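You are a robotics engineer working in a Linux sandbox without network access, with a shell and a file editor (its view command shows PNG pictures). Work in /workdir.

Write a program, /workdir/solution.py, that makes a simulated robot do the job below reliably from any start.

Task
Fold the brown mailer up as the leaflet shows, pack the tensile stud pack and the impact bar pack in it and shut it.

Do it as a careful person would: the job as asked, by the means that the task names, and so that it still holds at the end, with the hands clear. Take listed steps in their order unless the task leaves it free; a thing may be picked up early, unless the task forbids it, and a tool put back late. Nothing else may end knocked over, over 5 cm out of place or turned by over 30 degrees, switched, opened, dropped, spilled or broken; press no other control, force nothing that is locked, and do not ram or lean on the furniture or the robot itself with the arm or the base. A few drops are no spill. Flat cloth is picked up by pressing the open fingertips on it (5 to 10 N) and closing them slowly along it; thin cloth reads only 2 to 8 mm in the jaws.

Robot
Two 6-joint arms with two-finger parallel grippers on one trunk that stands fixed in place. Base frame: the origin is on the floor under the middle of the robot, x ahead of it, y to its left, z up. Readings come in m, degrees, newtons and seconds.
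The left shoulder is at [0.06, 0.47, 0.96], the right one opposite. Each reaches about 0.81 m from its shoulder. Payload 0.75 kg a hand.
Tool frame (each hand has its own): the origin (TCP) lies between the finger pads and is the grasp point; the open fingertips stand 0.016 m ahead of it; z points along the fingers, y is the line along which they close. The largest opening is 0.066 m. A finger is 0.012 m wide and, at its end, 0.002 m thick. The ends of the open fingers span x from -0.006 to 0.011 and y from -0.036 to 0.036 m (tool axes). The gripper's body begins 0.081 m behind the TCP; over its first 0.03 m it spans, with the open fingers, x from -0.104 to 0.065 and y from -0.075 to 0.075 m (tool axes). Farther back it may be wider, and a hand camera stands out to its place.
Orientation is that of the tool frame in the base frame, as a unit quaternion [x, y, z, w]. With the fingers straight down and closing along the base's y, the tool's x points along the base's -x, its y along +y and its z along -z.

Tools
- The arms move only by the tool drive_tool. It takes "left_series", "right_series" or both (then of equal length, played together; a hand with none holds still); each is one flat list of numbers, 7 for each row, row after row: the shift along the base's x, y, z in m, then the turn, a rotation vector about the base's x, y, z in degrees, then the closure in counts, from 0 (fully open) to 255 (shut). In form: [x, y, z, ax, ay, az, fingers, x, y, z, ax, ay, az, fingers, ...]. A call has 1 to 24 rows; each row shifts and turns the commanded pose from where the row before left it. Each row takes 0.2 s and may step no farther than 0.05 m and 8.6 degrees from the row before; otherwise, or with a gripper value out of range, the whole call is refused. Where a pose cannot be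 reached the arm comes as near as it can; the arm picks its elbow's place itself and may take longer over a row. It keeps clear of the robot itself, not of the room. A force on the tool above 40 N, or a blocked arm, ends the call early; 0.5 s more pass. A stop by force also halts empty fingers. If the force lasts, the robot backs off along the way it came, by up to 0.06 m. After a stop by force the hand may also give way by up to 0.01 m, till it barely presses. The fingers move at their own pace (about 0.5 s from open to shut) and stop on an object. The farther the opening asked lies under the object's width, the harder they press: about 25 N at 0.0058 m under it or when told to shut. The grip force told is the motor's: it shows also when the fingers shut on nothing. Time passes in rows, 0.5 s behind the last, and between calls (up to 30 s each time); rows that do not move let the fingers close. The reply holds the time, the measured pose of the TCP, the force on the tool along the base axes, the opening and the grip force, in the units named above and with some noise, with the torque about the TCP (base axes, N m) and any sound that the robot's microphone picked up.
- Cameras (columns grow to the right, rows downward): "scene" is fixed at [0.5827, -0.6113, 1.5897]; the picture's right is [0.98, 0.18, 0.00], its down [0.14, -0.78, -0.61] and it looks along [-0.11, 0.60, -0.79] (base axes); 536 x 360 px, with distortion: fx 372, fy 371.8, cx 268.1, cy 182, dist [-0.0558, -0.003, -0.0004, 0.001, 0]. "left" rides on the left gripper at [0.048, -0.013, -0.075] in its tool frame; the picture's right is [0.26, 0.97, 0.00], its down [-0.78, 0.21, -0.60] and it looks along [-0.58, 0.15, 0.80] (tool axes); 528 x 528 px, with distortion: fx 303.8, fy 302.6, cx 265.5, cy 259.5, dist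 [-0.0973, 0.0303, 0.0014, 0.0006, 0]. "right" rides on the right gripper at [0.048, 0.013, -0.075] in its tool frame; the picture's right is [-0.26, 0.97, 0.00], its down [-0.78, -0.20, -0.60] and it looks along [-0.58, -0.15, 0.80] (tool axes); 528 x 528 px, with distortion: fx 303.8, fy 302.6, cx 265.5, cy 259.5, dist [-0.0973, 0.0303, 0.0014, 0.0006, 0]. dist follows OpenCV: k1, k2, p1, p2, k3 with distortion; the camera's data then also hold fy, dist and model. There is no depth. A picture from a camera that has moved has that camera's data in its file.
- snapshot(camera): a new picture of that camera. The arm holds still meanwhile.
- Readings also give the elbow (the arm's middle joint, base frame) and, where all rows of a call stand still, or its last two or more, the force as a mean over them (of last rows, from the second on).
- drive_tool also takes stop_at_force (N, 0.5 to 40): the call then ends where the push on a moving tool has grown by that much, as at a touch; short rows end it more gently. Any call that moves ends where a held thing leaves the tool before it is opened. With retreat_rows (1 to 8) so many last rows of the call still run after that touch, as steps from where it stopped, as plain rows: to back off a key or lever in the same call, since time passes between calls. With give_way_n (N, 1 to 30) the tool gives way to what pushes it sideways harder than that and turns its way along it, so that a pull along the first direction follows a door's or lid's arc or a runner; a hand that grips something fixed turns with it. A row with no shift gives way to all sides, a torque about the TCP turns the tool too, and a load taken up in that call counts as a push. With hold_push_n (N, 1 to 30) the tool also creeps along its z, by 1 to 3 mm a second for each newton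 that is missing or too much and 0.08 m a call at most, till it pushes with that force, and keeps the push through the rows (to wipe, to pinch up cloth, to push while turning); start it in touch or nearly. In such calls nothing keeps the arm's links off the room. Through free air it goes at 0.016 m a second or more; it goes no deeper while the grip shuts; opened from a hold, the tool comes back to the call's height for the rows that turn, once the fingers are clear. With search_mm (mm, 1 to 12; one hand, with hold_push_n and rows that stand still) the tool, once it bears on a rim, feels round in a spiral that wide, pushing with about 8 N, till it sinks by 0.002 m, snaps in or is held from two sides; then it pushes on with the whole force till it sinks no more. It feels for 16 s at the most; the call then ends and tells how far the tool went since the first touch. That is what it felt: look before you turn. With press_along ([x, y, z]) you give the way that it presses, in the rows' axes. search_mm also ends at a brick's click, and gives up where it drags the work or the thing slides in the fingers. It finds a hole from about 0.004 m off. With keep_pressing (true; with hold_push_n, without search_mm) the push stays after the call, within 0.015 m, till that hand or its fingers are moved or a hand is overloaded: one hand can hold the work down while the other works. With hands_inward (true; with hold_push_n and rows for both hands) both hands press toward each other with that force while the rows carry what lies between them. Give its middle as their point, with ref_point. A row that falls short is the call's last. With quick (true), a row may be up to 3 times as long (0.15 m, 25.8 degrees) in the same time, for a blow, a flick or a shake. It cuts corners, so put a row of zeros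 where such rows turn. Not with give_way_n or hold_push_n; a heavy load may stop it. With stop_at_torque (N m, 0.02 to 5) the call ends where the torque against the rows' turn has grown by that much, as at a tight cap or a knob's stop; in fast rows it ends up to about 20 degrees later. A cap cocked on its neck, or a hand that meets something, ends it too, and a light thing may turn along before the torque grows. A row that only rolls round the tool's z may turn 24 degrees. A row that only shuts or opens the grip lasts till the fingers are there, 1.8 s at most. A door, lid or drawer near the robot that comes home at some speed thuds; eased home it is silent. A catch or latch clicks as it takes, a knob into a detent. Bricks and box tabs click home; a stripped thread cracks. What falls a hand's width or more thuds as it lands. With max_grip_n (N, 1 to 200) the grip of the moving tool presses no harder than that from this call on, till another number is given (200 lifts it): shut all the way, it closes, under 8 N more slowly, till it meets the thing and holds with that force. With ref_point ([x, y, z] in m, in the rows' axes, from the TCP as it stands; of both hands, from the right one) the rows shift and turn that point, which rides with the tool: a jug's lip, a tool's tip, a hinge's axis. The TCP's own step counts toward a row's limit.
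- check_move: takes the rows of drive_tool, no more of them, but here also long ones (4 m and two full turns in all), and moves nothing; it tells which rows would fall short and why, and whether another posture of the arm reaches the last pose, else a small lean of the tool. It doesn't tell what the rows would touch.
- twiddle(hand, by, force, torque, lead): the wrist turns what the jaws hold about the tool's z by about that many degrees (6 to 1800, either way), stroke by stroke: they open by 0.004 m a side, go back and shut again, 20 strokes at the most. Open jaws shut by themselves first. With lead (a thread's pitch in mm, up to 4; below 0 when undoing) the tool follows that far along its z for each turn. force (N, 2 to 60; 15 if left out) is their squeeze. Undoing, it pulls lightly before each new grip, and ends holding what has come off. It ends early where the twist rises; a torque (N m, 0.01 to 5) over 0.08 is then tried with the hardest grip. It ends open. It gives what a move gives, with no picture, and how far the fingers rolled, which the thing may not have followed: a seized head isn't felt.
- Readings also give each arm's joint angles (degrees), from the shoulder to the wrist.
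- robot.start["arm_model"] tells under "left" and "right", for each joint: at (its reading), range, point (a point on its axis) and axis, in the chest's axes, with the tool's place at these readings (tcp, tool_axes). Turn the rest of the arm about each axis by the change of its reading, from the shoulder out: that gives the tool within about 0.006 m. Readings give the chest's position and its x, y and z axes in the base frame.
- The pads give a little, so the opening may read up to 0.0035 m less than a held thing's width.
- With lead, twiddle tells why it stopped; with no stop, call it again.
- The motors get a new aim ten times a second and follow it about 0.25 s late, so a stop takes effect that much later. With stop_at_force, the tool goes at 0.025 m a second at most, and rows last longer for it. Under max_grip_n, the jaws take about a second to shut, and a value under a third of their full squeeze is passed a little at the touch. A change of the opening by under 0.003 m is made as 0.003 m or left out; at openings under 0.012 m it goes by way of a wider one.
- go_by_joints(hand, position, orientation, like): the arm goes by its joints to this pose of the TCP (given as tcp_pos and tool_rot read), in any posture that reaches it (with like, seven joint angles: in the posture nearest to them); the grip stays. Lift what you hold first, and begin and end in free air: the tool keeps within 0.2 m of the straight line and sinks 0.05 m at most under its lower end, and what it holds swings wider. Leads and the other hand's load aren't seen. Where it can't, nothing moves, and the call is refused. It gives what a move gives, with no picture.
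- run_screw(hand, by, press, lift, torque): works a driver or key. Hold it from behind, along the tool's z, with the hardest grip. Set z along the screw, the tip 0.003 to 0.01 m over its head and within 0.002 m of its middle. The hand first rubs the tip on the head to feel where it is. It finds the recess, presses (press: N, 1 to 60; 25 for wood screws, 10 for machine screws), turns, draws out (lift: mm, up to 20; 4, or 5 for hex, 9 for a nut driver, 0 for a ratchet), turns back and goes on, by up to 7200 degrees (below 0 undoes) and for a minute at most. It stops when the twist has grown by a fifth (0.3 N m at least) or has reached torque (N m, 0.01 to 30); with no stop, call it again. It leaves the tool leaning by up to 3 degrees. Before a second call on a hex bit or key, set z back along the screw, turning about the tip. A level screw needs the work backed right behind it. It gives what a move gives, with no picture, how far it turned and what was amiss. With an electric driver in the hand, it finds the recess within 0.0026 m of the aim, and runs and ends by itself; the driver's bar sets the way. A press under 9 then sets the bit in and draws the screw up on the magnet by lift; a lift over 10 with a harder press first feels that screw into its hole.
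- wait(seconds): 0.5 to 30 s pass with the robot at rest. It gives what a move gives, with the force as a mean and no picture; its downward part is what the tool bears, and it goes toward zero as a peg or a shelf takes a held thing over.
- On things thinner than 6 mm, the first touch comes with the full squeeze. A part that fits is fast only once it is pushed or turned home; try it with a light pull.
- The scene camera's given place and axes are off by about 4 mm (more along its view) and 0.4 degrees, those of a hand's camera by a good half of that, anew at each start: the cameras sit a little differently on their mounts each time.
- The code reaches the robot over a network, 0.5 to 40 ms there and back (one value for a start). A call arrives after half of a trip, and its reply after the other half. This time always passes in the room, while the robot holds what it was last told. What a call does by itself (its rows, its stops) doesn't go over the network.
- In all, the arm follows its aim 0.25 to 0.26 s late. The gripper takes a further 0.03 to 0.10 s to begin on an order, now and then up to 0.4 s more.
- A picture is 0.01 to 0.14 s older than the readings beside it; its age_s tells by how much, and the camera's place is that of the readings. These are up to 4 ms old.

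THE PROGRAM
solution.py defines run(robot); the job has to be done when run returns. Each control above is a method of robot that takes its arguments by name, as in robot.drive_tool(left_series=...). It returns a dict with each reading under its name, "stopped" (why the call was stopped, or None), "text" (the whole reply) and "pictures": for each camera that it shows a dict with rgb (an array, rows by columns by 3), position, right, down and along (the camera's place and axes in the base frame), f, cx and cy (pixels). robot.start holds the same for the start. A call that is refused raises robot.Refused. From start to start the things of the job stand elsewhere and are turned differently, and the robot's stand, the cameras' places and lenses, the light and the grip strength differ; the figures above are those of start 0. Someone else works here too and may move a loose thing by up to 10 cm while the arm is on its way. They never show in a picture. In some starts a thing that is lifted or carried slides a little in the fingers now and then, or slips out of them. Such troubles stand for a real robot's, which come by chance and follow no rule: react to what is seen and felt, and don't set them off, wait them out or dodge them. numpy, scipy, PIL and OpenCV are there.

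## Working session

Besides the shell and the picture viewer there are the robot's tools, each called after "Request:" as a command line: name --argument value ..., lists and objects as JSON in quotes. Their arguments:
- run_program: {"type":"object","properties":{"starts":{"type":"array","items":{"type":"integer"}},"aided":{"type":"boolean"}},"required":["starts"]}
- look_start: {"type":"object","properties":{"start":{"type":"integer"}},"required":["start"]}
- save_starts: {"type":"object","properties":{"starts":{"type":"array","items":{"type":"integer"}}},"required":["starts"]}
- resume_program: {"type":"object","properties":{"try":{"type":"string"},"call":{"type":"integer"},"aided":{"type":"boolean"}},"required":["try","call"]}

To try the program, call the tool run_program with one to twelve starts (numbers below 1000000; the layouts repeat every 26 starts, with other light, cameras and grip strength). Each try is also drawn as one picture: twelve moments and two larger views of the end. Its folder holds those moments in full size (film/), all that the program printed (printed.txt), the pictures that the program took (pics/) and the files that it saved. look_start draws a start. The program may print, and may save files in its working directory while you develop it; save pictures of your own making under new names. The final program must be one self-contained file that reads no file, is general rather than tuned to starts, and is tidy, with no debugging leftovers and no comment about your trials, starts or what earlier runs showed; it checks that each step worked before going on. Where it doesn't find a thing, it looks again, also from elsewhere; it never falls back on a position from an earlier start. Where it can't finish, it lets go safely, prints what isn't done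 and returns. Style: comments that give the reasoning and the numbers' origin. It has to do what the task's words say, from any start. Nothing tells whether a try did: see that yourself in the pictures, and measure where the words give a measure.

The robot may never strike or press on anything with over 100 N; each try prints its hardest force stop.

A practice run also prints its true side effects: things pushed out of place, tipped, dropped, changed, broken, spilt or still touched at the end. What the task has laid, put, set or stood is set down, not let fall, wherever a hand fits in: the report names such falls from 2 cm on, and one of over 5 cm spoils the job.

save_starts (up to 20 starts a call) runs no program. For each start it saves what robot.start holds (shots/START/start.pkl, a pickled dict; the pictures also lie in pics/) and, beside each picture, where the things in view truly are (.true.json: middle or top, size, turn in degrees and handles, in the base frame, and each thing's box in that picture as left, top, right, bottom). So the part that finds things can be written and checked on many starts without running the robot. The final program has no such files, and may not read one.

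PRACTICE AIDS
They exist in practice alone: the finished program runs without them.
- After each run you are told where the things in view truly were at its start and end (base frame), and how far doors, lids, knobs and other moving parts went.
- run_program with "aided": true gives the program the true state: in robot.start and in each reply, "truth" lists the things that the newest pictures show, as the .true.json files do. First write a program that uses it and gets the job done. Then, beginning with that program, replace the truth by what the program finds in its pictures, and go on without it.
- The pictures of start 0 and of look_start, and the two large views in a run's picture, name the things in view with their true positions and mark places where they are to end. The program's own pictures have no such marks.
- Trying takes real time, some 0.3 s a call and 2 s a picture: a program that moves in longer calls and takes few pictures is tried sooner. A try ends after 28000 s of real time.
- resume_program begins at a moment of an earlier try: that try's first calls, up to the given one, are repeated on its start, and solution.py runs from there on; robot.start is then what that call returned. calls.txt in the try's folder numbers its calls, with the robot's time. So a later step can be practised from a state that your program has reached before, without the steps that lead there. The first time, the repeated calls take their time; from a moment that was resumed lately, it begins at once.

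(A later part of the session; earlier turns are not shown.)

```bash
cd /workdir && cat dev/col.py dev/plan.py dev/prim.py; for e in 15 16 17 18 19; do echo "## e$e"; cat dev/e$e.py; done; cat b.sh last.sh dev/dry.py
```

```text
def hand(p,lean=(0,0),az=180,tip=TIP):
    R=rot([-lean[1],lean[0],0])@rot([0,0,az])@np.diag([1.,-1,-1]); return pose(R,np.asarray(p,float)-R@np.asarray(tip,float))
def hand_balls(w):
    F=[(4.5,1.5,12,4),(4.5,3,3,6),(-1,5,-8,7),(9,5,-8,7),(-6,8,-22,9),(12,8,-22,9),(-14,13,-44,13),(14,13,-44,13),(0,13,-36,13),(-8,13,-64,14),(8,13,-64,14)]
    S=[(x,s*(w/2+y),z,r) for s in(-1,1) for x,y,z,r in F]
    S+=[(x,y,-88,15) for x in(-12,12) for y in(-62,-37,-12,12,37,62)]+[(50,0,-77,18),(-45,0,-108,28),(-78,0,-108,28),(0,0,-120,32),(0,0,-160,36),(0,0,-200,34)]
    return np.array(S,float)
def arm_balls(ch,q,w):
    T,p,a=ch.fk(q,True); S=hand_balls(w); S[:,:3]=ap(T,S[:,:3])
    return np.vstack([S,[(*(p[4]+(p[2]-p[4])*u),32) for u in(.17,.34,.5,.67,.84,1)]])
def box_gap(S,T,half):
    d=abs(ap(inv(T),S[:,:3]))-half; return np.linalg.norm(np.maximum(d,0),axis=1)+np.minimum(d.max(1),0)-S[:,3]
def ball_gap(S,U): return (np.linalg.norm(S[:,None,:3]-U[None,:,:3],axis=2)-S[:,None,3]-U[None,:,3]).min()
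PLATE=(pose(p=[30,0,810]),np.array([150,600,20.]))
def panel_gaps(S,B,ang,names=HINGES):
    T=panel_poses(B,ang); out={}
    for n in names:
        P=PANELS[n]['poly']; lo,hi=P.min(0),P.max(0); out[n]=box_gap(S,T[n]@pose(p=[*(lo+hi)/2,0]),np.array([*(hi-lo)/2,1.4])).min()
    return out
def arc(c,r,th,out,up=EZ,off=0.):
    t=np.radians(th); e=np.cos(t)*out+np.sin(t)*up; n=np.sin(t)*out-np.cos(t)*up; return np.asarray(c,float)+r*e+off*n
def spin(axis,deg):
    """rotation matrices about one axis, for an array of angles"""
    K=np.cross(np.eye(3),axis); t=np.radians(deg)[...,None,None]; return np.eye(3)+np.sin(t)*K+(1-np.cos(t))*(K@K)
class Reach:
    """closed-form joint angles for many poses at once (elbow up, wrist bent down)"""
    def __init__(s,ch):
        T,p,a=ch.fk(np.zeros(6),True); s.ch=ch; s.S=p[1]; s.a=a; s.R0=T[:3,:3]; s.w=ap(inv(T),p[4]); s.er=np.cross(a[1],EZ)
        s.L=np.linalg.norm([p[2]-p[1],p[4]-p[2]],axis=1); s.p0=[np.arctan2(-d[2],d@s.er) for d in(p[2]-p[1],p[4]-p[2])]
        s.E=np.column_stack([a[3],a[4],np.cross(a[3],a[4])])
    def __call__(s,T):
        W=T[:,:3,:3]@s.w+T[:,:3,3]; d=W-s.S; x,y=d@s.er,d@s.a[1]; az=np.degrees(np.arctan2(y,x)); r=np.hypot(x,y); D=np.hypot(r,d[:,2]); l1,l2=s.L
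        pit=np.arctan2(-d[:,2],r); p1=pit-np.arccos(np.clip((D*D+l1*l1-l2*l2)/(2*D*l1),-1,1)); p2=pit+np.arccos(np.clip((D*D+l2*l2-l1*l1)/(2*D*l2),-1,1))
        q2=np.degrees(p1-s.p0[0]); q23=np.degrees(p2-s.p0[1]); A=spin(EZ,az); M=s.E.T@np.swapaxes(A@spin(s.a[1],q23),1,2)@T[:,:3,:3]@s.R0.T@s.E
        q=np.column_stack([az*s.a[0][2],q2,q23-q2,*np.degrees([np.arctan2(M[:,1,0],-M[:,2,0]),np.arccos(np.clip(M[:,0,0],-1,1)),np.arctan2(M[:,0,1],M[:,0,2])])])
        elbow=s.S+l1*(np.cos(p1)[:,None]*(A@s.er)-np.sin(p1)[:,None]*EZ)
        return q,W,elbow,l1+l2-D
H0=hand_balls(0.); HW=(hand_balls(1.)-H0)[:,:3]; FING=np.arange(len(H0)+6)<22
def balls(T,w,W,E):
    P=np.einsum('nij,nkj->nki',T[:,:3,:3],H0[:,:3]+np.reshape(w,(-1,1,1))*HW*np.ones((len(T),1,1)))+T[:,None,:3,3]
    return np.concatenate([P,W[:,None]+(E-W)[:,None]*np.array([.17,.34,.5,.67,.84,1])[:,None]],1)
RAD=np.r_[H0[:,3],[32]*6]
def gap_box(P,T,half,rad=RAD):
    d=abs((P-T[:3,3])@T[:3,:3])-half; return np.linalg.norm(np.maximum(d,0),axis=-1)+np.minimum(d.max(-1),0)-rad
def slabs(B,ang,names=HINGES):
    T=panel_poses(B,ang); out=[]
    for n in names:
        P=PANELS[n]['poly']; lo,hi=P.min(0),P.max(0); out.append((T[n]@pose(p=[*(lo+hi)/2,0]),np.array([*(hi-lo)/2,1.4])))
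    return out
def margins(b,h,T,w,card=(),fingers=False,other=True):
    """clearances (mm or alike) of the arm at the poses T, by kind"""
    a=b.A[h]; T=np.asarray(T); q,W,E,slack=Reach(a.ch)(T); P=balls(T,w,W,E); m={}; lim=a.ch.lim; qq=q-a.off
    m['reach']=slack-15; m['limit']=2*np.minimum(qq-lim[:,0],lim[:,1]-qq).min(1)-6; m['wrist']=2*(q[:,4]-12)
    m['plate']=gap_box(P,*PLATE).min(1); m['table']=(P[:,~FING,2]-RAD[~FING]).min(1)-b.B0[2,3]+5
    if other:
        o=b.A['left' if h=='right' else 'right']; To=o.goal[None]; U=balls(To,66*(1-o.g/255),*Reach(o.ch)(To)[1:3])[0]
        m['hands']=(np.linalg.norm(P[:,:,None]-U,axis=3)-RAD[:,None]-RAD).min((1,2))
    k=slice(None) if fingers else ~FING
    if len(card): m['card']=np.min([gap_box(P[:,k],*c,RAD[k]).min(1) for c in card],0)+8
    return m,q
def choose(b,h,make,options,card=(),tag='',other=True):
    """the option (cost, arguments) whose path make(arguments) keeps best clear"""
    best=None
    for cost,o in sorted(options,key=lambda t:t[0]):
        if best and 25-cost<best[0]: break
        T,w=zip(*make(*o)); m,q=margins(b,h,T,np.array(w),card,other=other); low={k:v.min() for k,v in m.items()}
        if len(q)>1: low['jump']=60-abs(np.diff(q,axis=0)).max()/2
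        sc=min(25,*low.values())-cost
        if not best or sc>best[0]: best=(sc,o,low)
    log('choose',tag,h,best[1],{k:round(v) for k,v in best[2].items() if v<25})
    if min(best[2].values())<-3: raise Stop()
    return best[1]
def travel(b,h,T,w=None,v=45.):
    """free move by joint angles, over the card, to the pose T"""
    a=b.A[h]; rc=Reach(a.ch); q0=a.qd+a.off; q1=a.ch.ik(T,rc(T[None])[0][0])[0]; card=slabs(b.B0,b.ang); w0=66*(1-a.g/255); w=w0 if w is None else w; best=None
    def lifted(T,z,pull):
        p=T[:3,3]; return rc(pose(T[:3,:3],p+[0,0,z]+pull*unit((SH[h]-p)*[1,1,0]))[None])[0][0]
    for cost,z,pull in((0,0,0),(2,60,0),(4,60,80),(5,130,40),(6,130,140),(8,200,120),(9,60,200)):
        K=[q0,q1] if z==0 else [q0,lifted(a.goal,z,pull),lifted(T,z,pull),q1]; Q=[]
        for qa,qb in zip(K,K[1:]):
            n=int(np.ceil((abs(qb-qa)*[1.9,1.9,1.5,1.2,1.2,1]).max()/(v/5)*1.3+1e-6)); Q+=list(qa+(qb-qa)*((np.arange(n)+1)/n)[:,None])
        m,_=margins(b,h,[a.ch.fk(q) for q in Q],max(w,w0),card,True); low={k:x.min() for k,x in m.items()}; sc=min(25,*low.values())-cost
        if not best or sc>best[0]: best=(sc,Q,low)
        if sc>=25-cost: break
    if best[0]<10: log('travel',h,{k:round(x) for k,x in best[2].items() if x<15})
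    a.g=cnt(w); rows=[]
    for q in best[1]:
        q=q-a.off; A,C=a.ch.fk(a.qd),a.ch.fk(q); n=int(max(np.linalg.norm((A-C)[:3,3])/40,np.linalg.norm(rv(A[:3,:3].T@C[:3,:3]))/7))+1; qa=a.qd
        rows+=[a.rowq(qa+(q-qa)*(k+1)/n) for k in range(n)]
    b.drive({h:rows}); a.learn()
def orient(lean,az): return hand((0,0,0),lean,az)[:3,:3]
def tilted(out,lean,side,flip):
    """jaws along out; the hand leans sideways within the pads' plane, then outward"""
    return rot(np.cross(EZ,out)*lean)@rot(out*side)@frame(-EZ,out*flip)
def low_corner(R,ys,z=16.):
    """the lowest of the fingertip's corners, among the tool y values given"""
    C=np.array([(x,y,z) for x in(0,9.5) for y in ys]); zz=C@R[2]; return C[zz<zz.min()+.3].mean(0)
def sides(pref=0,span=40,k=.15): return [(k*abs(d),(pref+d,f)) for d in range(-span,span+1,10) for f in(1,-1) if abs(pref+d)<=45]
class Hand:
    def __init__(s,b,h): s.b=b; s.h=h; s.a=b.A[h]; s.names=()
    def T(s,p,R,pt=None): return s.b.B0@pose(R,np.asarray(p,float)-R@(s.a.pt if pt is None else np.asarray(pt,float)))
    @property
    def p(s): return s.b.tip(s.h)
    @property
    def R(s): return (inv(s.b.B0)@s.a.goal)[:3,:3]
    @property
    def aim(s): return ap(inv(s.b.B0)@s.a.goal,s.a.pt)
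    @property
    def F(s): return s.b.B0[:3,:3].T@s.a.force
    def go(s,*W,**k): return s.b.go(**{s.h:list(W)},**k)
    def to(s,p,R=None,f=None,w=None,v=40,free=False,**k): return s.go((s.T(p,s.R if R is None else R),f,w),v=v,free=free,**k)
    def say(s,t,snap=False):
        if snap: s.b.snap('scene')
        s.b.say(t+f' w={s.a.w:.0f}',*s.names,hands=[s.h])
    def choose(s,make,options,card=(),tag='',ang={}): return choose(s.b,s.h,make,options,slabs(s.b.B0,{**s.b.ang,**ang},card),tag)
    def arrive(s,p,R,w,pt=TIP,d=None,back=10):
        s.a.pt=np.asarray(pt,float); p=np.asarray(p,float); d=(0,0,70) if d is None else d
        travel(s.b,s.h,s.T(p+d,R),w); s.go(s.T(p+unit(d)*back,R),v=80); s.b.settle(s.h)
    def leave(s,d=(0,0,70)):
        if s.b.holder and s.b.holder[0]==s.h: s.b.holder=None
        s.go((s.T(s.aim,s.R),(0,0,0),None),s.T(s.aim+unit(d)*15,s.R),s.T(s.aim+d,s.R),v=80)
    def home(s): travel(s.b,s.h,PARK[s.h])
    def hold(s,p,toward,lean,w,f=16,card=('back','lid')):
        def R_(a,l,flip): return tilted(hor(a+90),0,l,flip)
        o=s.choose(lambda *o:[(s.T((*p,z),R_(*o),TIP),w) for z in(2,70)],[(abs(da)*.15+abs(dl)*1.,(toward+da,lean+dl,fl)) for da in range(-60,61,15) for dl in(-15,-10,-5,0,5) for fl in(1,-1)],card,'hold')
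        R=R_(*o); s.arrive((*p,1.4),R,w,low_corner(R,[0])); s.to((*p,1.4),v=25); s.to((*p,1.4),f=(0,0,-f),hold=1); s.b.holder=(s.h,f); s.say('hold')
    def trace(s,W,fmax=10,gain=.8,v=30,w=20,extra=None,tag='',snap=()):
        """W: (T,f,w); the load that the model lacks is learnt from the joints' deflection"""
        x=np.zeros(3) if extra is None else extra
        for i,(T,f,wd) in enumerate(W):
            f=np.zeros(3) if f is None else np.asarray(f,float); t=f+x; t=t*min(1,fmax/(np.linalg.norm(t)+1e-9))
            s.go((T,t,wd),v=v,w=w,free=False); x=t-f+gain*(s.F-t); s.say(f'{tag}{i}',i in snap)
        return x
    def pry(s,c,out,r,top,fn,ft,card=('back','lid')):
        """friction lift: open jaws, the outer finger's pad on the edge, r from the hinge point c"""
        c=np.asarray(c,float); e=c+out*r-[0,0,1.4]
        side,flip=s.choose(lambda side,flip:[(s.T(p,tilted(out,8,side,flip),(4.5,34*flip,16)),66) for p in(e+out*6+EZ*70,e+out*6,arc(c,r,top,out))],sides(),card,'pry')
        R0=tilted(out,8,side,flip); s.arrive(e+out*6,R0,66,low_corner(R0,[34*flip]),back=8); s.b.snap('scene')
        s.to(e+out*6-[0,0,2],f=(0,0,-2),v=20,hold=1); z=s.p[2]; s.say('down')
        e[2]=z; s.to(e-out*1.5,f=-out*ft*.7-EZ*2,v=15,hold=1); s.say('push'); e=s.p; s.to(e,f=-out*ft-EZ*1,hold=1); e=s.p; s.say('push2')
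        c=e-out*r; rr=r
        for T in np.array_split(np.arange(3,top+1,3.),4):
            s.go(*[(s.T(arc(c,rr,t,out),R0),-arc((0,0,0),ft,t,out)+arc((0,0,0),fn*min(1,t/12),t+90,out),None) for t in T],v=30,free=False)
            d=s.p-c; rr=np.hypot(d@out,d[2]); s.say(f'pry {T[-1]} r={rr:.1f}')
            if rr<r-8: raise Stop()
        s.go(*[(s.T(arc(c,r+d,t,out),R0),(0,0,0),None) for d,t in((3,top-5),(12,top*.6))],v=40,free=False); s.leave(); s.say('pried',True)
    def ear(s,name,top=170,h=24,r=43):
        b=s.b; sx=1 if name[-1]=='R' else -1; sy=1 if name[0]=='b' else -1; wall='back' if sy>0 else 'front'; s.names=(name,wall); th=b.ang[wall]; f0=b.ang[name]
        out=sx*EX; up=arc((0,0,0),1,th+90,sy*EY); c=arc((sx*94.9,sy*61.5,0),h,th,sy*EY); A=np.r_[f0-24,np.arange(f0+15,top-12,25),top-5,top]
        def make(l0,dy,az):
            P=[(s.T(arc(c,r,t,out,up,4),orient((sx*np.interp(t,[90,170],[l0,10]),dy+sy*np.interp(t,[0,90,170],[5,0,-10])),az),TIP),0) for t in A]
            return [(pose(p=b.B0[:3,:3]@[sx*45,0,50])@P[0][0],0)]+P
        o=s.choose(make,[(abs(l0-35)*.4+abs(dy)*.4,(l0,dy,az)) for l0 in(38,45) for dy in(0,-10,10) for az in range(-180,180,30)],('lid','tuck','wingL','wingR'),name)
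        P=make(*o); T=inv(b.B0)@P[1][0]; s.arrive(ap(T,TIP),T[:3,:3],0,d=(sx*45,0,50),back=0); s.say('behind')
        s.trace([(T,arc((0,0,0),1.4,t+90,out,up),None) for (T,_),t in zip(P[2:],A[1:])],fmax=5,v=50,w=30,tag=name,snap=(len(A)-2,))
        s.go(*[(T,(0,0,0),None) for T,_ in P[-2:-7:-1]],v=70,free=False); s.leave((sx*35,0,70)); s.say('end',True)
    def side(s,k):
        b=s.b; sx=1 if k=='R' else -1; out=sx*EX; s.names=N=('outer'+k,'top'+k,'inner'+k); C=np.array([sx*98.3,0,0])
        if sum(b.ang[n] for n in N)<12: s.pry(out*157.4,out,64.3,60,2.2,5.5); b.mark('pried'+k)
        s.names=N+('fear'+k,'bear'+k,'front','back')
        def chain(o,t,i,d,off=0.): return arc(C+arc((0,0,0),59.1,o,out)+arc((0,0,0),6.7,o+t,out),d,o+t+i,out,off=off)
        o0,t0,i0=[b.ang[n] for n in N]
        def S(o,t,i,l,w,m=20):
            d=o+t+i; f=110-l
            return (chain(o,t,i,57.6,1.4)-arc((0,0,0),m,f,out) if d<f else chain(o,t,i,57.6-m,1.4)),l,w,arc((0,0,0),1.6,max(d,f)+90,out)
        K=[S(o0,t0,i0,27,0,15)]+[S(o,t0+8,i0+6,l,0,m) for o,l,m in((12,30,15),(27,36,16),(45,40,18),(60,40,20),(75,40,20),(90,40,20))]+[S(92,t,12,l,w,m) for t,l,w,m in((45,38,15,18),(62,33,35,16),(78,28,48,14))]
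        def AB(A,Bp):
            d=np.subtract(A,Bp); w=np.hypot(*d); return (np.array([sx*Bp[0],0,Bp[1]]),np.degrees(np.arctan2(-d[1],d[0])),w-4,None)
        K+=[AB(A,Bp) for A,Bp in(((101,34),(52,52)),((101,32),(53,42)),((101,28),(56,30)),((100,20),(60,20)),((100,16),(70,16)),((100,14),(80,14)))]
        def make(side,flip): return [(s.T(p,tilted(out,l,side,flip),(4.5,-flip*(w/2+2),16)),w) for p,l,w,f in K]
        side,flip=s.choose(make,sides(),('lid','tuck','wing'+k),'side'); P=make(side,flip); T=inv(b.B0)@P[0][0]; pt=np.array([4.5,-2*flip,16])
        s.arrive(ap(T,pt)+out*6,T[:3,:3],0,pt,back=0); s.say('under')
        s.trace([(P[0][0],-out*3,0),(P[1][0],-out*3+EZ,0),(P[2][0],-out*2.5+EZ*.5,0)],gain=0,tag='lift'); x=s.trace([(T,k_[3],w) for (T,w),k_ in zip(P,K)][3:10],fmax=6,tag='up',snap=(3,6)); b.mark('over'+k)
        s.a.pt=TIP; s.trace([(T,None,w) for T,w in P[10:]],fmax=8,tag='down',snap=(1,3,5),v=20,w=12); b.mark('down'+k)
        b.grip(s.h,255,4); s.say('pinch',True); b.mark('pinch'+k); b.grip(s.h,cnt(26)); s.say('open'); s.leave((0,0,90)); s.say('end',True)
def shift(b,target,spots,n=9):
    B=b.B0; H={h:Hand(b,h) for h in HANDS}; way=max(np.linalg.norm(ap(target,(*p,0))-ap(B,(*p,0))) for p in spots.values()); k=int(way/25)+1
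    Bs=[interp(B,target,u) for u in np.linspace(0,1,k+1)]; G={}
    for h,s in H.items():
        p=(*spots[h],1.4); toward=180 if h=='left' else -45
        def make(a,l,az): return [(X@hand(np.add(p,[0,0,z]),l*hor(a)[:2],az),0) for X,z in((B,70),(B,0),(Bs[k//2],0),(target,0),(target,70))]
        a,l,az=choose(b,h,make,[(abs(da)*.05+abs(l-15)*.3,(toward+da,l,az)) for da in range(-60,61,30) for l in(15,5,25,35) for az in range(-180,180,45)],[c for X in(B,) for c in slabs(X,b.ang,('lid','tuck','wingL','wingR'))],'shift',False)
        R=orient(l*hor(a)[:2],az); s.arrive(p,R,0,low_corner(R,[0])); s.to(p,v=25); s.to(p,f=(0,0,-n),hold=1); G[h]=inv(B)@s.T((*spots[h],s.p[2]),R)
    x={h:np.zeros(3) for h in H}
    for X0,X in zip(Bs,Bs[1:]):
        W={}
        for h,s in H.items():
            d=B[:3,:3].T@(ap(X,(*spots[h],0))-ap(X0,(*spots[h],0))); f=.35*n*d/max(np.linalg.norm(d),4)+x[h]-EZ*n
            W[h]=[(interp(X0,X,.15)@G[h],f,None),(X@G[h],f,None)]
        b.go(**W,v=40,free=False)
        for h,s in H.items(): x[h]=np.clip(x[h]+.5*(s.F-B[:3,:3].T@s.a.f)*[1,1,0],-2,2)
        b.say('shift')
    for h,s in H.items(): s.a.qd=s.a.q.copy()
    b.go(**{h:[(s.a.goal,(0,0,-n),None),(s.a.goal,(0,0,0),None),pose(p=[0,0,15])@s.a.goal,pose(p=[0,0,70])@s.a.goal] for h,s in H.items()},v=80)
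    b.snap('scene'); b.B0=b.B(); D=inv(target)@b.B0; log('shifted',D[:2,3],rv(D[:3,:3])[2])
def place(x,y,yaw): return pose(rot([0,0,yaw]),[x,y,741.4])

def run(robot):
    try: main(robot)
    except Stop: pass
## e15
def run(robot):
    b=Bot.restore(robot,'018_start4','cal'); B=b.B0; H=lambda *a,**k:B@hand(*a,**k)
    N=('back','lid','tuck')
    def say(t,snap=False):
        if snap: b.snap('scene')
        b.say(t,*N,hands=['left'])
    b.go(right=[H((-25,-42,120),(0,-25),-90),H((-25,-42,12),(0,-25),-90)]); b.go(right=H((-25,-42,4),(0,-25),-90),v=30); b.press('right',[0,0,-12])
    x=-35; c=np.array([x,120.6,0]); tA=(9,34,16); tC=(9,-2,16)
    def P(p,l=8,tp=tA): return H(p,(-15,l),180,tp)
    b.go(left=[P((x,297,100)),P((x,297,10))],g={'left':0}); b.settle('left'); b.snap('scene')
    b.go(left=[(P((x,297,-1.4)),(0,0,-3),None),(P((x,292.6,-1.4)),(0,-4,0),None)],v=15,free=False,hold=1); say('push')
    b.go(left=[(P(arc(c,172,t,EY)-[0,0,1.4]),-arc((0,0,0),4,t,EY),None) for t in(3,10,17,24,30,35)],v=50,free=False); say('lift')
    b.go(left=[(P((x,290,80)),(0,0,0),None),P((x,305,70))],v=80); say('rest'); b.mark('r1')
    b.go(left=[(P((x,305,70),12,tC),None,0),P((x,303,2),12,tC)],v=80); say('behind')
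    c=np.array([x,61.5,0]); e=ap(panel_poses(np.eye(4),b.ang)['tuck'],[x,292.6,0]); t0=np.degrees(np.arctan2(e[2],e[1]-61.5)); m=max(e[2]-2,8); log(e,t0,m)
    for ts in((t0,t0+5,20),(30,40,50),(60,70,80,90)):
        W=[]
        for t in ts:
            l=np.interp(t,[15,70],[12,45]); f=110-l; p=arc(c,229,t,EY,off=1.4)-arc((0,0,0),m,min(max(f,t+10),f+40) if t<f else t,EY)
            W.append((P(p,l,tC),-arc((0,0,0),np.interp(t,[30,50],[2.5,0]),t,EY),None))
        b.go(left=W,v=70,free=False); say(f'sweep {ts[-1]}')
    b.go(left=P(arc(c,46,95,EY,off=1.4),45,tC),v=70,free=False); say('slid',True); b.mark('slid')
    for th in(110,130,145,160,172):
        b.go(left=P(arc(c,46,th,EY,off=1.4),45,tC),v=30,free=False); say(f'fold {th}',th in(130,172))
    b.go(left=[P(arc(c,46,th,EY,off=1.4),45,tC) for th in(150,120,90,65)],v=50,free=False); say('back')
    b.go(left=P((x,180,50),45,tC)); say('end',True); b.mark('back')
## e16
def run(robot):
    b=Bot.restore(robot,'025_start4','slid'); B=b.B0; H=lambda *a,**k:B@hand(*a,**k)
    N=('back','lid','tuck')
    def say(t,snap=False):
        if snap: b.snap('scene')
        b.say(t,*N,hands=['left'])
    x=-35; tC=(9,-2,16); c=np.array([x,61.5,0])
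    def P(p,l=8,tp=tC): return H(p,(-15,l),180,tp)
    for th in(95,105,115,125,135,145,160,172):
        b.go(left=(P(arc(c,48,th,EY,off=1.4),45,tC),arc((0,0,0),np.interp(th,[95,115],[5,11.5]),th+90,EY),None),v=30,free=False); say(f'fold {th}',th in(145,172))
    b.go(left=[(P(arc(c,48,th,EY,off=1.4),45,tC),arc((0,0,0),5*max(th-90,0)/90,th+90,EY),None) for th in(150,120,90,65)],v=50,free=False); say('back')
    b.go(left=P((x,180,50),45,tC)); say('end',True); b.mark('back')
## e17
def main(robot):
    b=Bot.restore(robot,'027_start4','back'); b.B0=b.B(); L,R=Hand(b,'left'),Hand(b,'right')
    R.leave(); R.home(); L.go(L.T((-230,184,90),L.R)); L.home(); L.go(pose(p=[10,-10,-20])@PARK['left']); b.settle('left')
    L.hold((20,25),180,35,0,20); b.mark('held')
    R.names=('front',); c=np.array([38,-61.5,0]); out=-EY
    R.pry(c,out,58.9,51,3.4,7); b.mark('pried')
    t0=b.ang['front']; e=arc(c,58.9,t0,out); p=np.array([38,e[1]-3,max(e[2]-14,2)]); w=32
    def make(side,flip):
        O=tilted(out,20,side,flip); pt=low_corner(O,[(w/2+.5)*flip])
        return [(R.T(p,O,pt),w)]+[(R.T(arc(c,46,t,out,off=1.4),O,pt),w) for t in(20,35,50,65,80,95,110,120,130,140,148,155)]
    side,flip=R.choose(make,sides(),tag='sweep'); O=tilted(out,20,side,flip); P=make(side,flip)
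    R.arrive(p,O,w,low_corner(O,[(w/2+.5)*flip]),back=0); R.say('under')
    W=[(R.T(arc(c,58.9,t,out,off=1.4)-arc((0,0,0),13,max(70,t),out),O),arc((0,0,0),4.3,max(t,80)+90,out),None) for t in(t0+5,35,50,65,80,95,110,120,130,140,148,155)]
    R.trace(W,fmax=14,tag='sweep',snap=(11,))
    R.go(*[(R.T(arc(c,46,t,out,off=1.4),O),arc((0,0,0),4.3*max(t-75,0)/75,t+90,out),None) for t in(130,100,75,60)],v=50,free=False); R.leave((0,-20,70)); R.say('end',True); b.mark('front'); log(b.ang)
## e18
def main(robot):
    b=Bot.restore(robot,'018_start4','cal'); b.B0=b.B(); L,R=Hand(b,'left'),Hand(b,'right')
    L.hold((0,0),180,10,66,6,card=()); O=L.R; p=L.aim
    def drag(W,fz):
        x=np.zeros(3)
        for q,a in W:
            L.go((L.T(q+EZ*(L.p[2]),rot([0,0,a])@O),x*[1,1,0]-EZ*fz,None),v=30,w=15,free=False); x=L.F; L.say(f'drag {q} {a} yaw {rv(b.B0[:3,:3].T@L.a.T[:3,:3]@O.T).round(1)}',True)
    V=lambda x,y:np.array([x,y,0.])
    drag([(V(0,-15),0),(V(0,-30),0),(V(0,-30),0),(V(-15,-30),0),(V(-30,-30),0),(V(-30,-30),-10),(V(-30,-30),-20)],6)
    drag([(V(-30,-15),-20),(V(-30,0),-20),(V(-30,0),-20),(V(-15,0),-20),(V(0,0),-10),(V(0,0),0)],14)
    L.leave(); L.say('end',True)
## e19
def main(robot):
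    b=Bot.restore(robot,'032_start4','front'); b.B0=b.B(); L,R=Hand(b,'left'),Hand(b,'right')
    R.home(); L.leave(); shift(b,place(345,25,-73),{'left':(-128,0),'right':(128,0)}); b.mark('moved'); R.home()
    L.hold((-55,0),180,30,0,16,card=('back','lid','front','wingL')); b.mark('held')
    R.ear('bearR'); b.mark('e1'); R.ear('fearR'); b.mark('ears'); log(b.ang); R.side('R'); log(b.ang)
cat /workdir/dev/geo.py /workdir/dev/bot.py /workdir/dev/col.py /workdir/dev/plan.py /workdir/dev/prim.py /workdir/dev/$1.py > /workdir/solution.py
d=$(ls -d /workdir/runs/* | tail -1); echo $d; cut -c1-${1:-200} $d/log.txt | tail -${2:-80}
# kinematic dry run of solution.py: python3 dev/dry.py START
import sys,pickle,json,os,runpy,numpy as np
from scipy.spatial.transform import Rotation as Rot
st=pickle.load(open(f'/workdir/shots/{sys.argv[1]}/start.pkl','rb')); T={}
for c in('scene','left','right'):
    for t in json.load(open(f'/workdir/shots/{sys.argv[1]}/pics/000_{c}.true.json'))['things']: T[t['name']]=t
st['truth']=list(T.values()); os.makedirs('/tmp/dry',exist_ok=True); os.chdir('/tmp/dry')
import importlib.util
spec=importlib.util.spec_from_file_location('sol','/workdir/solution.py'); G=importlib.util.module_from_spec(spec); spec.loader.exec_module(G)
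def calibrate(s,h,views):
    for T in views: s.go(**{h:T})
G.Bot.calibrate=calibrate; G.Arm.read0=G.Arm.read
def read(s,r):
    if hasattr(s,'qd'): s.q=s.qd.copy(); s.w=66*(1-s.g/255); s.Tr=s.ch.fk(s.q)
    else: s.read0(r)
G.Arm.read=read; rng={}
rq=G.Arm.rowq; cur={}
def rowq(s,q):
    cur.setdefault(s.h,[]).append(q+s.off); return rq(s,q)
G.Arm.rowq=rowq; dr=G.Bot.drive
def drive(b,rows,**kw):
    n=max([len(v) for v in cur.values()]+[0]); m={}
    def low(k,v): m[k]=min(m.get(k,1e9),v)
    for i in range(n):
        S={}
        for h,a in b.A.items():
            q=cur[h][min(i,len(cur[h])-1)] if h in cur else a.qd+a.off; S[h]=G.arm_balls(a.ch,q,66*(1-a.g/255))
            if h in cur:
                rng.setdefault(h,[]).append(q); low(h+' plate',G.box_gap(S[h],*G.PLATE).min()); low(h+' table',(S[h][22:,2]-S[h][22:,3]).min()-740); low(h+' q5',abs(q[4])); low(h+' q3',q[2]-10)
                if i and i<len(cur[h]): low(h+' step',25-abs(q-cur[h][i-1]).max())
        low('hands',G.ball_gap(S['left'],S['right']))
    bad={k:round(v) for k,v in m.items() if v<12}; cur.clear()
    if bad: print('call',b.n+1,'line',[f.lineno-N0 for f in traceback.extract_stack() if f.name=='main'],bad)
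    return dr(b,rows,**kw)
G.Bot.drive=drive; import traceback
N0=[i for i,l in enumerate(open('/workdir/solution.py')) if l.startswith('def main(')][0]
class Robot:
    start=st
    def drive_tool(s,**kw):
        for k,v in kw.items():
            if k.endswith('series'):
                v=np.array(v).reshape(-1,7); assert np.linalg.norm(v[:,:3],axis=1).max()<=.05 and np.linalg.norm(v[:,3:6],axis=1).max()<=8.6,v
        return st
    def go_by_joints(s,**kw): return st
    def wait(s,**kw): return st
    def snapshot(s,camera): return st
tk=G.Bot.take
def take(s,r,n=1):
    old=dict(s.ang); tk(s,r,n); s.ang.update(old); return r
G.Bot.take=take
sh=G.shift
def shift(b,target,*a,**k):
    sh(b,target,*a,**k); m=[t for t in st['truth'] if t['name']=='brown mailer'][0]; m['centre']=list((target[:3,3]-[0,0,.4])/1000); m['yaw']=G.rv(target[:3,:3])[2]; b.truth['brown mailer']=m; b.B0=target
G.shift=shift
G.run(Robot())
for h,q in rng.items(): print(h,'min',np.min(q,0).round(),'max',np.max(q,0).round())
```

Request:
resume_program --try "032_start4" --call 103 --aided true

```text
start 4: the program ran to its end; ended at 279 s after 94 calls; force stops 1, the hardest at 40 N; side effects: sp mailer is still touched; sp mailer right inner is still touched; picture: runs/035_start4/film.png
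truly, at the start (base frame, m): brown mailer middle [0.371, 0.027, 0.741], turned -53.0 degrees; tensile stud pack middle [0.647, -0.148, 0.756], turned -17.0 degrees; brown mailer inside top [0.375, 0.029, 0.743], turned -53.0 degrees; impact bar pack middle [0.62, -0.24, 0.756], turned -17.0 degrees; brown mailer left outer wall middle [0.294, 0.129, 0.741], turned to 0.0 degrees (shut 90.0, open 0.0); brown mailer left wall top middle [0.274, 0.155, 0.741], turned to 0.0 degrees (shut 90.0, open 0.0); brown mailer left front ear middle [0.226, 0.07, 0.741], turned to -0.0 degrees (shut 90.0, open 0.0); brown mailer left inner wall middle [0.255, 0.181, 0.741], turned to 0.0 degrees (shut 90.0, open 0.0); brown mailer left back ear middle [0.369, 0.179, 0.741], turned to 0.0 degrees (shut 90.0, open 0.0); brown mailer front wall middle [0.299, -0.028, 0.741], turned to 0.0 degrees (shut 90.0, open 0.0); brown mailer back wall middle [0.444, 0.082, 0.741], turned to -0.0 degrees (shut 90.0, open 0.0); brown mailer left lid wing middle [0.451, 0.223, 0.741], turned to 0.0 degrees (shut 90.0, open 0.0); brown mailer lid middle [0.515, 0.136, 0.741], turned to -0.0 degrees (shut 90.0, open 0.0); brown mailer right outer wall middle [0.449, -0.075, 0.741], turned to 0.0 degrees (shut 90.0, open 0.0); brown mailer right front ear middle [0.374, -0.125, 0.741], turned to -0.0 degrees (shut 90.0, open 0.0); brown mailer right back ear middle [0.517, -0.016, 0.741], turned to 0.0 degrees (shut 90.0, open 0.0)
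truly, at the end (base frame, m): brown mailer middle [0.352, 0.027, 0.741], turned -68.0 degrees; tensile stud pack middle [0.647, -0.148, 0.756], turned -17.0 degrees; brown mailer inside top [0.356, 0.029, 0.743], turned -68.0 degrees; impact bar pack middle [0.62, -0.24, 0.756], turned -17.0 degrees; brown mailer right inner wall middle [0.377, -0.035, 0.799], turned to 76.5 degrees (shut 90.0, open 0.0); brown mailer right wall top middle [0.388, -0.062, 0.804], turned to 27.7 degrees (shut 90.0, open 0.0); brown mailer right outer wall middle [0.389, -0.064, 0.771], turned to 90.1 degrees (shut 90.0, open 0.0); brown mailer right front ear middle [0.349, -0.076, 0.775], turned to 91.0 degrees (shut 90.0, open 0.0); brown mailer right back ear middle [0.43, -0.042, 0.778], turned to 93.3 degrees (shut 90.0, open 0.0); brown mailer left outer wall middle [0.304, 0.146, 0.742], turned to 0.0 degrees (shut 90.0, open 0.0); brown mailer back wall middle [0.419, 0.054, 0.769], turned to 69.0 degrees (shut 90.0, open 0.0); brown mailer front wall middle [0.289, 0.002, 0.77], turned to 77.7 degrees (shut 90.0, open 0.0); brown mailer left back ear middle [0.378, 0.169, 0.766], turned to -12.5 degrees (shut 90.0, open 0.0); brown mailer left front ear middle [0.234, 0.109, 0.767], turned to -24.3 degrees (shut 90.0, open 0.0); brown mailer left wall top middle [0.292, 0.176, 0.742], turned to 0.1 degrees (shut 90.0, open 0.0); brown mailer right lid wing middle [0.509, -0.027, 0.841], turned to 0.3 degrees (shut 90.0, open 0.0)
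truly, parts that move: brown mailer left outer wall turns from 90 (shut) to 0 (open) degrees: 0 at the start, 0 to 0 on the way, 0 at the end; brown mailer left wall top turns from 90 (shut) to 0 (open) degrees: 0 at the start, 0 to 0.1 on the way, 0.1 at the end; brown mailer left front ear turns from 90 (shut) to 0 (open) degrees: -0 at the start, -24.4 to -0 on the way, -24.3 at the end; brown mailer left inner wall turns from 90 (shut) to 0 (open) degrees: 0 at the start, 0 to 0 on the way, -0 at the end; brown mailer left back ear turns from 90 (shut) to 0 (open) degrees: 0 at the start, -12.9 to 0 on the way, -12.5 at the end; brown mailer front wall turns from 90 (shut) to 0 (open) degrees: 0 at the start, 0 to 83.2 on the way, 77.7 at the end; brown mailer back wall turns from 90 (shut) to 0 (open) degrees: -0 at the start, -0 to 74.7 on the way, 69 at the end; brown mailer left lid wing turns from 90 (shut) to 0 (open) degrees: 0 at the start, -0.1 to 0 on the way, -0.1 at the end
STOP stopped in row 4 (right hand): the force on the tool passed its limit at 40 N (the reading
```

```bash
cd /workdir && sh last.sh 210
```

```text
/workdir/runs/035_start4
choose shift left (150, 15, 135) {'wrist': 24, 'card': 24}
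resync left 6.9 1.8
choose shift right (-45, 15, -180) {}
resync right 5.2 0.9
118 shift l tip [-133.4    7.6    1.9] err [-1.4  0.3  0.2] P [ 0.3  2.6 -8.2] r tip [120.9 -24.1   2.7] err [-1.4 -1.6  0.3] P [-0.3 -3.3 -7.2] box [-5. -7.  1.] -58.0 0
119 shift l tip [-134.3   12.8    1.6] err [-0.  -1.6 -0. ] P [ 1.5  3.5 -9.4] r tip [116.4 -46.    2.9] err [ 1.6 -1.3  0.5] P [ -2.3   3.1 -13.5] box [ -8. -14.  -0.] -63.0 0
120 shift l tip [-134.    21.5    1.7] err [0.9 0.4 0. ] P [ 3.   3.3 -7.5] r tip [107.2 -67.3   2.9] err [ 1.6 -0.8  0.4] P [ -2.8   2.4 -11.3] box [-11. -18.  -0.] -69.0 0
shifted [1.75 5.74] 4.000000000000008
MARK moved call 122
choose hold left (165, 30, -1) {'wrist': 16, 'card': 20}
128 hold w=0 l tip [-54.9   1.6   0.4] err [ 0.1  1.6 -1. ] P [ 1.   0.1 -9.1] box [ 0.  0. -1.] -69.0 0
MARK held call 128
choose bearR right (38, -10, -180) {'limit': 22}
resync right 6.9 0.6
resync right 4.8 0.6
132 behind w=0 r tip [127.8  96.8  12.6] err [ 0.9 -0.3  0.4] P [-0.1 -0.5 -0.9] box [ 0.  0. -1.] -69.0 0 bearR=-1.5 back=69.6
133 bearR0 w=0 r tip [133.6  68.1  20.9] err [-4.4 -4.2 -0.7] P [ 1.2 -0.8  2.2] box [ 0.  0. -1.] -69.0 0 bearR=23.1 back=74.6
134 bearR1 w=0 r tip [133.8  53.2  28.7] err [-1.2 -1.8  0.6] P [0.1 0.6 0.9] box [ 0.  0. -1.] -69.0 0 bearR=36.3 back=74.6
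135 bearR2 w=0 r tip [122.6  39.   34.2] err [-1.9 -1.5  0.6] P [ 0.8 -0.3  0.9] box [ 0.  0. -1.] -69.0 0 bearR=56.0 back=74.7
136 bearR3 w=0 r tip [109.1  30.3  36.2] err [ 0.7 -1.3 -0.7] P [ 0.1  0.5 -0.2] box [ 0.  0. -1.] -69.0 0 bearR=78.5 back=74.7
137 bearR4 w=0 r tip [91.2 27.  34.9] err [ 1.4 -2.9 -2.7] P [-0.9  2.3 -2.7] box [ 0.  0. -1.] -69.0 0 bearR=102.7 back=70.0
138 bearR5 w=0 r tip [72.4 32.7 32.4] err [ 0.2 -2.9 -3.1] P [ 2.7 -1.8  1.5] box [ 0.  0. -1.] -69.0 0 bearR=128.5 back=69.0
139 bearR6 w=0 r tip [62.4 44.4 27.5] err [ 3.6 -3.5 -3.3] P [ 3.1 -2.2  2.4] box [-1.  0. -1.] -69.0 0 bearR=148.5 back=68.6
140 bearR7 w=0 r tip [59.3 52.8 25.2] err [ 4.9 -3.1 -2.6] P [ 5.  -5.8  6.2] box [-1.  0. -1.] -69.0 0 bearR=160.7 back=68.5
142 bearR8 w=0 r tip [55.  55.1 24.7] err [ 1.8 -4.2 -1.7] P [ 4.5 -5.5  6.4] box [-1.  0. -1.] -69.0 0 bearR=165.3 back=68.5
resync right 4.5 0.7
145 end w=0 r tip [141.2  28.2 105. ] err [-2.2 -3.4 -1.9] P [0.2 1.5 0.1] box [-1.  0. -1.] -69.0 0 bearR=86.2 back=68.5
MARK e1 call 145
choose fearR right (38, 0, -180) {}
148 behind w=0 r tip [ 120.8 -100.8   17.1] err [ 0.3 -0.9 -0.6] P [-0.3 -0.3 -3. ] box [-1.  0. -1.] -69.0 0 fearR=-17.4 front=78.4
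149 fearR0 w=0 r tip [137.3 -74.2  22.6] err [0.7 2.2 0.8] P [ 0.   0.7 -0.1] box [-1.  0. -1.] -69.0 0 fearR=7.3 front=78.8
150 fearR1 w=0 r tip [135.1 -58.2  24.8] err [-2.3 -0.2 -0.1] P [0.3 1.3 1.7] box [-1.  0. -1.] -69.0 0 fearR=24.3 front=81.0
151 fearR2 w=0 r tip [128.5 -40.4  29. ] err [-1.7  0.6  1.1] P [ 1.4 -0.4  5.3] box [-1.  0. -1.] -69.0 0 fearR=43.9 front=83.1
152 fearR3 w=0 r tip [116.  -26.3  33.3] err [-0.3  2.3  3.3] P [ 1.4 -2.   4.7] box [-1.  0. -1.] -69.0 0 fearR=68.6 front=83.2
153 fearR4 w=0 r tip [ 98.4 -23.3  33.1] err [-0.1 -0.1  2.1] P [ 1.3 -2.3  5. ] box [-1.  0. -1.] -69.0 0 fearR=92.1 front=80.4
154 fearR5 w=0 r tip [ 78.5 -26.8  32.6] err [-1.4 -1.1  2. ] P [ 3.1 -4.   7.7] box [-1.  0. -1.] -69.0 0 fearR=117.8 front=77.8
155 fearR6 w=0 r tip [ 64.9 -35.6  30.8] err [0.6 0.  2. ] P [ 2.9 -3.6  8.8] box [-1.  0. -1.] -69.0 0 fearR=138.0 front=77.8
156 fearR7 w=0 r tip [ 56.5 -49.6  29. ] err [2.1 1.3 2.8] P [ 4.  -5.2 12.1] box [-1.  0. -1.] -69.0 0 fearR=158.5 front=77.8
158 fearR8 w=0 r tip [ 55.4 -52.7  28.7] err [2.2 1.7 3.1] P [ 2.4 -3.  13.1] box [-1.  0. -1.] -69.0 0 fearR=162.8 front=77.8
161 end w=0 r tip [150.  -27.3  99.5] err [-1.3  1.3 -0.5] P [ 1.7 -1.5  4.4] box [-1.  0. -1.] -69.0 0 fearR=85.2 front=77.8
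MARK ears call 161
{'outerL': 0.0, 'topL': 0.1, 'fearL': -24.4, 'innerL': -0.0, 'bearL': -12.5, 'front': 77.8, 'back': 68.5, 'wingL': -0.1, 'lid': -22.9, 'outerR': 0.0, 'fearR': 85.2, 'bearR': 86.2, 'innerR': -0.0, 'topR': 0.1, '
choose pry right (0, -1) {}
resync right 4.1 0.9
168 down w=66 r tip [227.5   1.3  -1.9] err [-0.2  1.3  1.5] P [-0.5  1.6 -5.7] box [-1.  0. -1.] -69.0 0 outerR=0.0 topR=0.1 innerR=-0.0
169 push w=66 r tip [220.9   0.9  -1.6] err [0.7 0.9 0.3] P [-4.3  0.2 -2.5] box [-1.  0. -1.] -69.0 0 outerR=0.0 topR=0.1 innerR=-0.0
170 push2 w=66 r tip [220.7   1.   -1.7] err [-0.2  0.2 -0. ] P [-5.6  0.1 -0.9] box [-1.  0. -1.] -69.0 0 outerR=0.0 topR=0.1 innerR=-0.0
171 pry 15.0 r=64.6 w=66 r tip [218.5   3.3  16. ] err [0.1 2.2 1. ] P [-5.6 -2.   1.3] box [-2.  2. -1.] -68.0 0 outerR=3.2 topR=5.3 innerR=4.9
172 pry 30.0 r=66.2 w=66 r tip [213.1   3.4  32.4] err [0.8 2.3 1.7] P [-6.  -1.7 -1.5] box [-2.  2. -1.] -68.0 0 outerR=4.7 topR=12.1 innerR=11.6
173 pry 45.0 r=66.3 w=66 r tip [201.5   3.2  47. ] err [-1.7  2.1  1.9] P [-4.3 -3.3 -1.3] box [-2.  2. -1.] -68.0 0 outerR=2.8 topR=29.5 innerR=14.8
174 pry 60.0 r=59.9 w=66 r tip [173.3  -4.9  55.8] err [-16.2  -6.    0. ] P [ 1.1 -2.4  1.2] box [-2.  2. -1.] -68.0 0 outerR=0.0 topR=17.8 innerR=-1.4
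177 pried w=66 r tip [219.1   2.5 113. ] err [ 1.   1.5 -0.2] P [-0.  -0.9  0.6] box [-2.  2. -1.] -68.0 0 outerR=0.0 topR=17.8 innerR=-1.4
MARK priedR call 177
choose side right (0, -1) {'hands': 22}
181 under w=0 r tip [224.1   0.4   2.1] err [0.5 0.4 0. ] P [-0.6  1.4 -1.1] box [-2.  2. -1.] -68.0 0 outerR=-0.0 topR=17.8 innerR=-1.4 fearR=85.1 bearR=86.1 front=77.8 back=68.5
182 lift0 w=0 r tip [215.4  -0.4   2.9] err [-2.2 -0.4  0.8] P [-3.2  1.5 -4. ] box [-2.  2. -1.] -68.0 0 outerR=-0.0 topR=17.7 innerR=-0.9 fearR=85.1 bearR=86.1 front=77.8 back=68.5
183 lift1 w=0 r tip [195.   -0.7  43.1] err [-7.3 -0.7  3.6] P [-1.6  1.6 -2.6] box [-2.  2. -1.] -68.0 0 outerR=8.8 topR=34.9 innerR=6.7 fearR=85.1 bearR=86.1 front=77.8 back=68.5
184 lift2 w=0 r tip [175.6  -0.   66.9] err [-7.2 -0.   2.3] P [-1.   1.5 -1.5] box [-2.  2. -1.] -68.0 0 outerR=19.9 topR=39.0 innerR=8.3 fearR=85.1 bearR=86.1 front=77.8 back=68.5
185 up0 w=0 r tip [151.8  -1.1  87.7] err [-1.8 -1.1  1.6] P [-2.   2.1 -1.7] box [-2.  2. -1.] -68.0 0 outerR=36.7 topR=39.2 innerR=8.3 fearR=85.1 bearR=86.1 front=77.8 back=68.5
186 up1 w=0 r tip [129.4   0.1  95.8] err [-0.   0.1  0.4] P [-2.6  2.3 -3.8] box [-2.  2. -1.] -68.0 0 outerR=50.2 topR=39.7 innerR=8.4 fearR=85.1 bearR=86.1 front=77.8 back=68.5
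187 up2 w=0 r tip [104.   -2.   97.8] err [ 0.3 -2.  -2.5] P [-2.1  1.6 -3.5] box [-2.  2. -1.] -68.0 0 outerR=67.5 topR=37.0 innerR=7.7 fearR=85.1 bearR=86.1 front=77.8 back=68.5
189 up3 w=0 r tip [78.8 -2.  95.9] err [ 1.2 -2.  -2.3] P [-1.   0.2 -2.2] box [-2.  2. -1.] -68.0 0 outerR=83.3 topR=35.9 innerR=7.3 fearR=87.7 bearR=86.7? front=77.8 back=68.5
190 up4 w=15 r tip [64.7 -2.9 82.3] err [ 0.7 -2.9  1.7] P [-1.7  2.1 -4.8] box [-2.  2. -1.] -68.0 0 outerR=92.7 topR=43.7 innerR=9.9 fearR=102.3 bearR=86.7? front=77.8 back=68.5
191 up5 w=34 r tip [56.6 -2.3 75.7] err [-8.3 -2.3 11.8] P [ 0.9  1.9 -8.3] box [-2.  2. -1.] -68.0 0 outerR=94.4 topR=36.4 innerR=53.5 fearR=112.0 bearR=86.7? front=77.8 back=68.7
193 up6 w=46 r tip [50.8 -2.4 75.4] err [-16.4  -2.4  26.6] P [  2.2   5.4 -12. ] box [-2.  2. -1.] -68.0 0 outerR=94.7 topR=30.1 innerR=67.5 fearR=114.8 bearR=103.2 front=77.8 back=68.9
MARK overR call 193
194 down0 w=47 r tip [51.8 -2.9 71.8] err [-24.7  -2.9  28.8] P [  4.8   1.1 -10.4] box [-2.  2. -1.] -68.0 0 outerR=94.2 topR=28.7 innerR=70.9 fearR=112.2 bearR=102.0 front=77.8 back=69.0
196 down1 w=47 r tip [55.2 -3.3 67.2] err [-21.8  -3.3  30.2] P [  7.4   2.6 -13.5] box [-2.  2. -1.] -68.0 0 outerR=90.5 topR=23.8 innerR=84.7 fearR=91.6 bearR=93.1 front=77.7 back=68.6
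  ODD 197 ['stopped in row 4 (right hand): the force on the tool passed its limit at 40 N (the readings are from after the stop); the commanded pose is now the measured one']
STOP 197 stopped in row 4 (right hand): the force on the tool passed its limit at 40 N (the readings are from after the stop); the commanded pose is now the measured one
```

View /workdir/runs/035_start4/film.png

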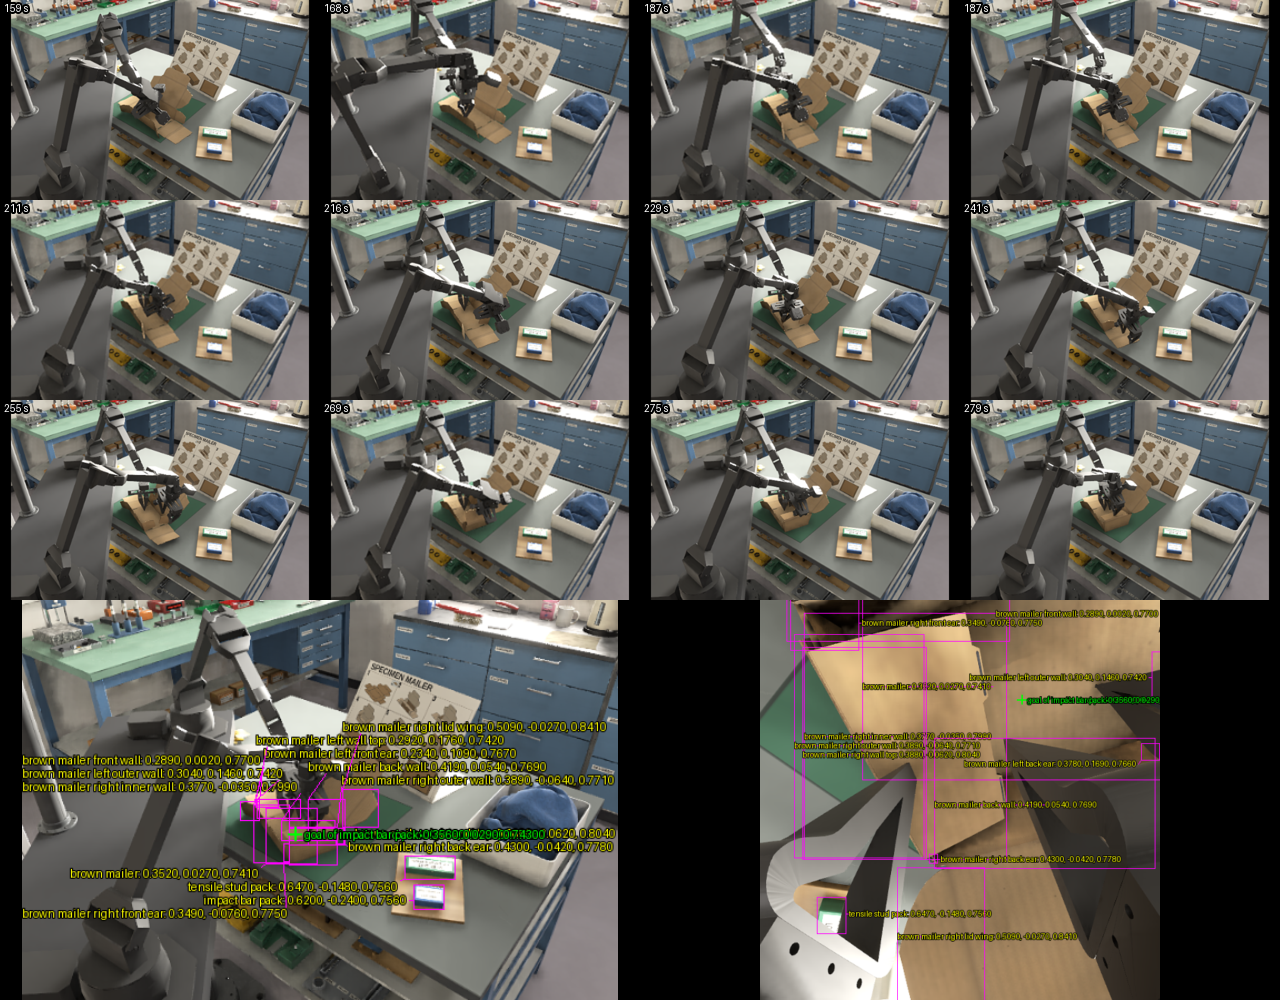

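```bash
cd /workdir && ls runs/035_start4 runs/035_start4/film runs/035_start4/pics; cat mont.py
```

```text
runs/035_start4:
calls.txt
film
film.png
log.txt
pics
printed.txt
solution.py
states.pkl

runs/035_start4/film:
00_159s.png
01_168s.png
02_187s.png
03_187s.png
04_211s.png
05_216s.png
06_229s.png
07_241s.png
08_255s.png
09_269s.png
10_275s.png
11_279s.png

runs/035_start4/pics:
133_scene.json
133_scene.png
155_scene.json
155_scene.png
177_scene.json
177_scene.png
180_scene.json
180_scene.png
194_scene.json
194_scene.png
197_scene.json
197_scene.png
203_scene.json
203_scene.png
214_scene.json
214_scene.png
227_scene.json
227_scene.png
231_scene.json
231_scene.png
234_scene.json
234_scene.png
import sys, cv2, numpy as np
def mont(ims, cols, scale=1.0):
    h=max(i.shape[0] for i in ims); w=max(i.shape[1] for i in ims)
    rows=(len(ims)+cols-1)//cols
    out=np.zeros((rows*h,cols*w,3),np.uint8)
    for k,i in enumerate(ims):
        out[k//cols*h:k//cols*h+i.shape[0],k%cols*w:k%cols*w+i.shape[1]]=i
    if scale!=1: out=cv2.resize(out,None,fx=scale,fy=scale,interpolation=cv2.INTER_AREA if scale<1 else cv2.INTER_CUBIC)
    return out
if __name__=='__main__':
    out=sys.argv[1]; cols=int(sys.argv[2]); sc=float(sys.argv[3])
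    ims=[]
    for f in sys.argv[4:]:
        i=cv2.imread(f); cv2.putText(i,f[-32:],(3,14),0,0.45,(0,255,255),1); ims.append(i)
    cv2.imwrite(out,mont(ims,cols,sc))
```

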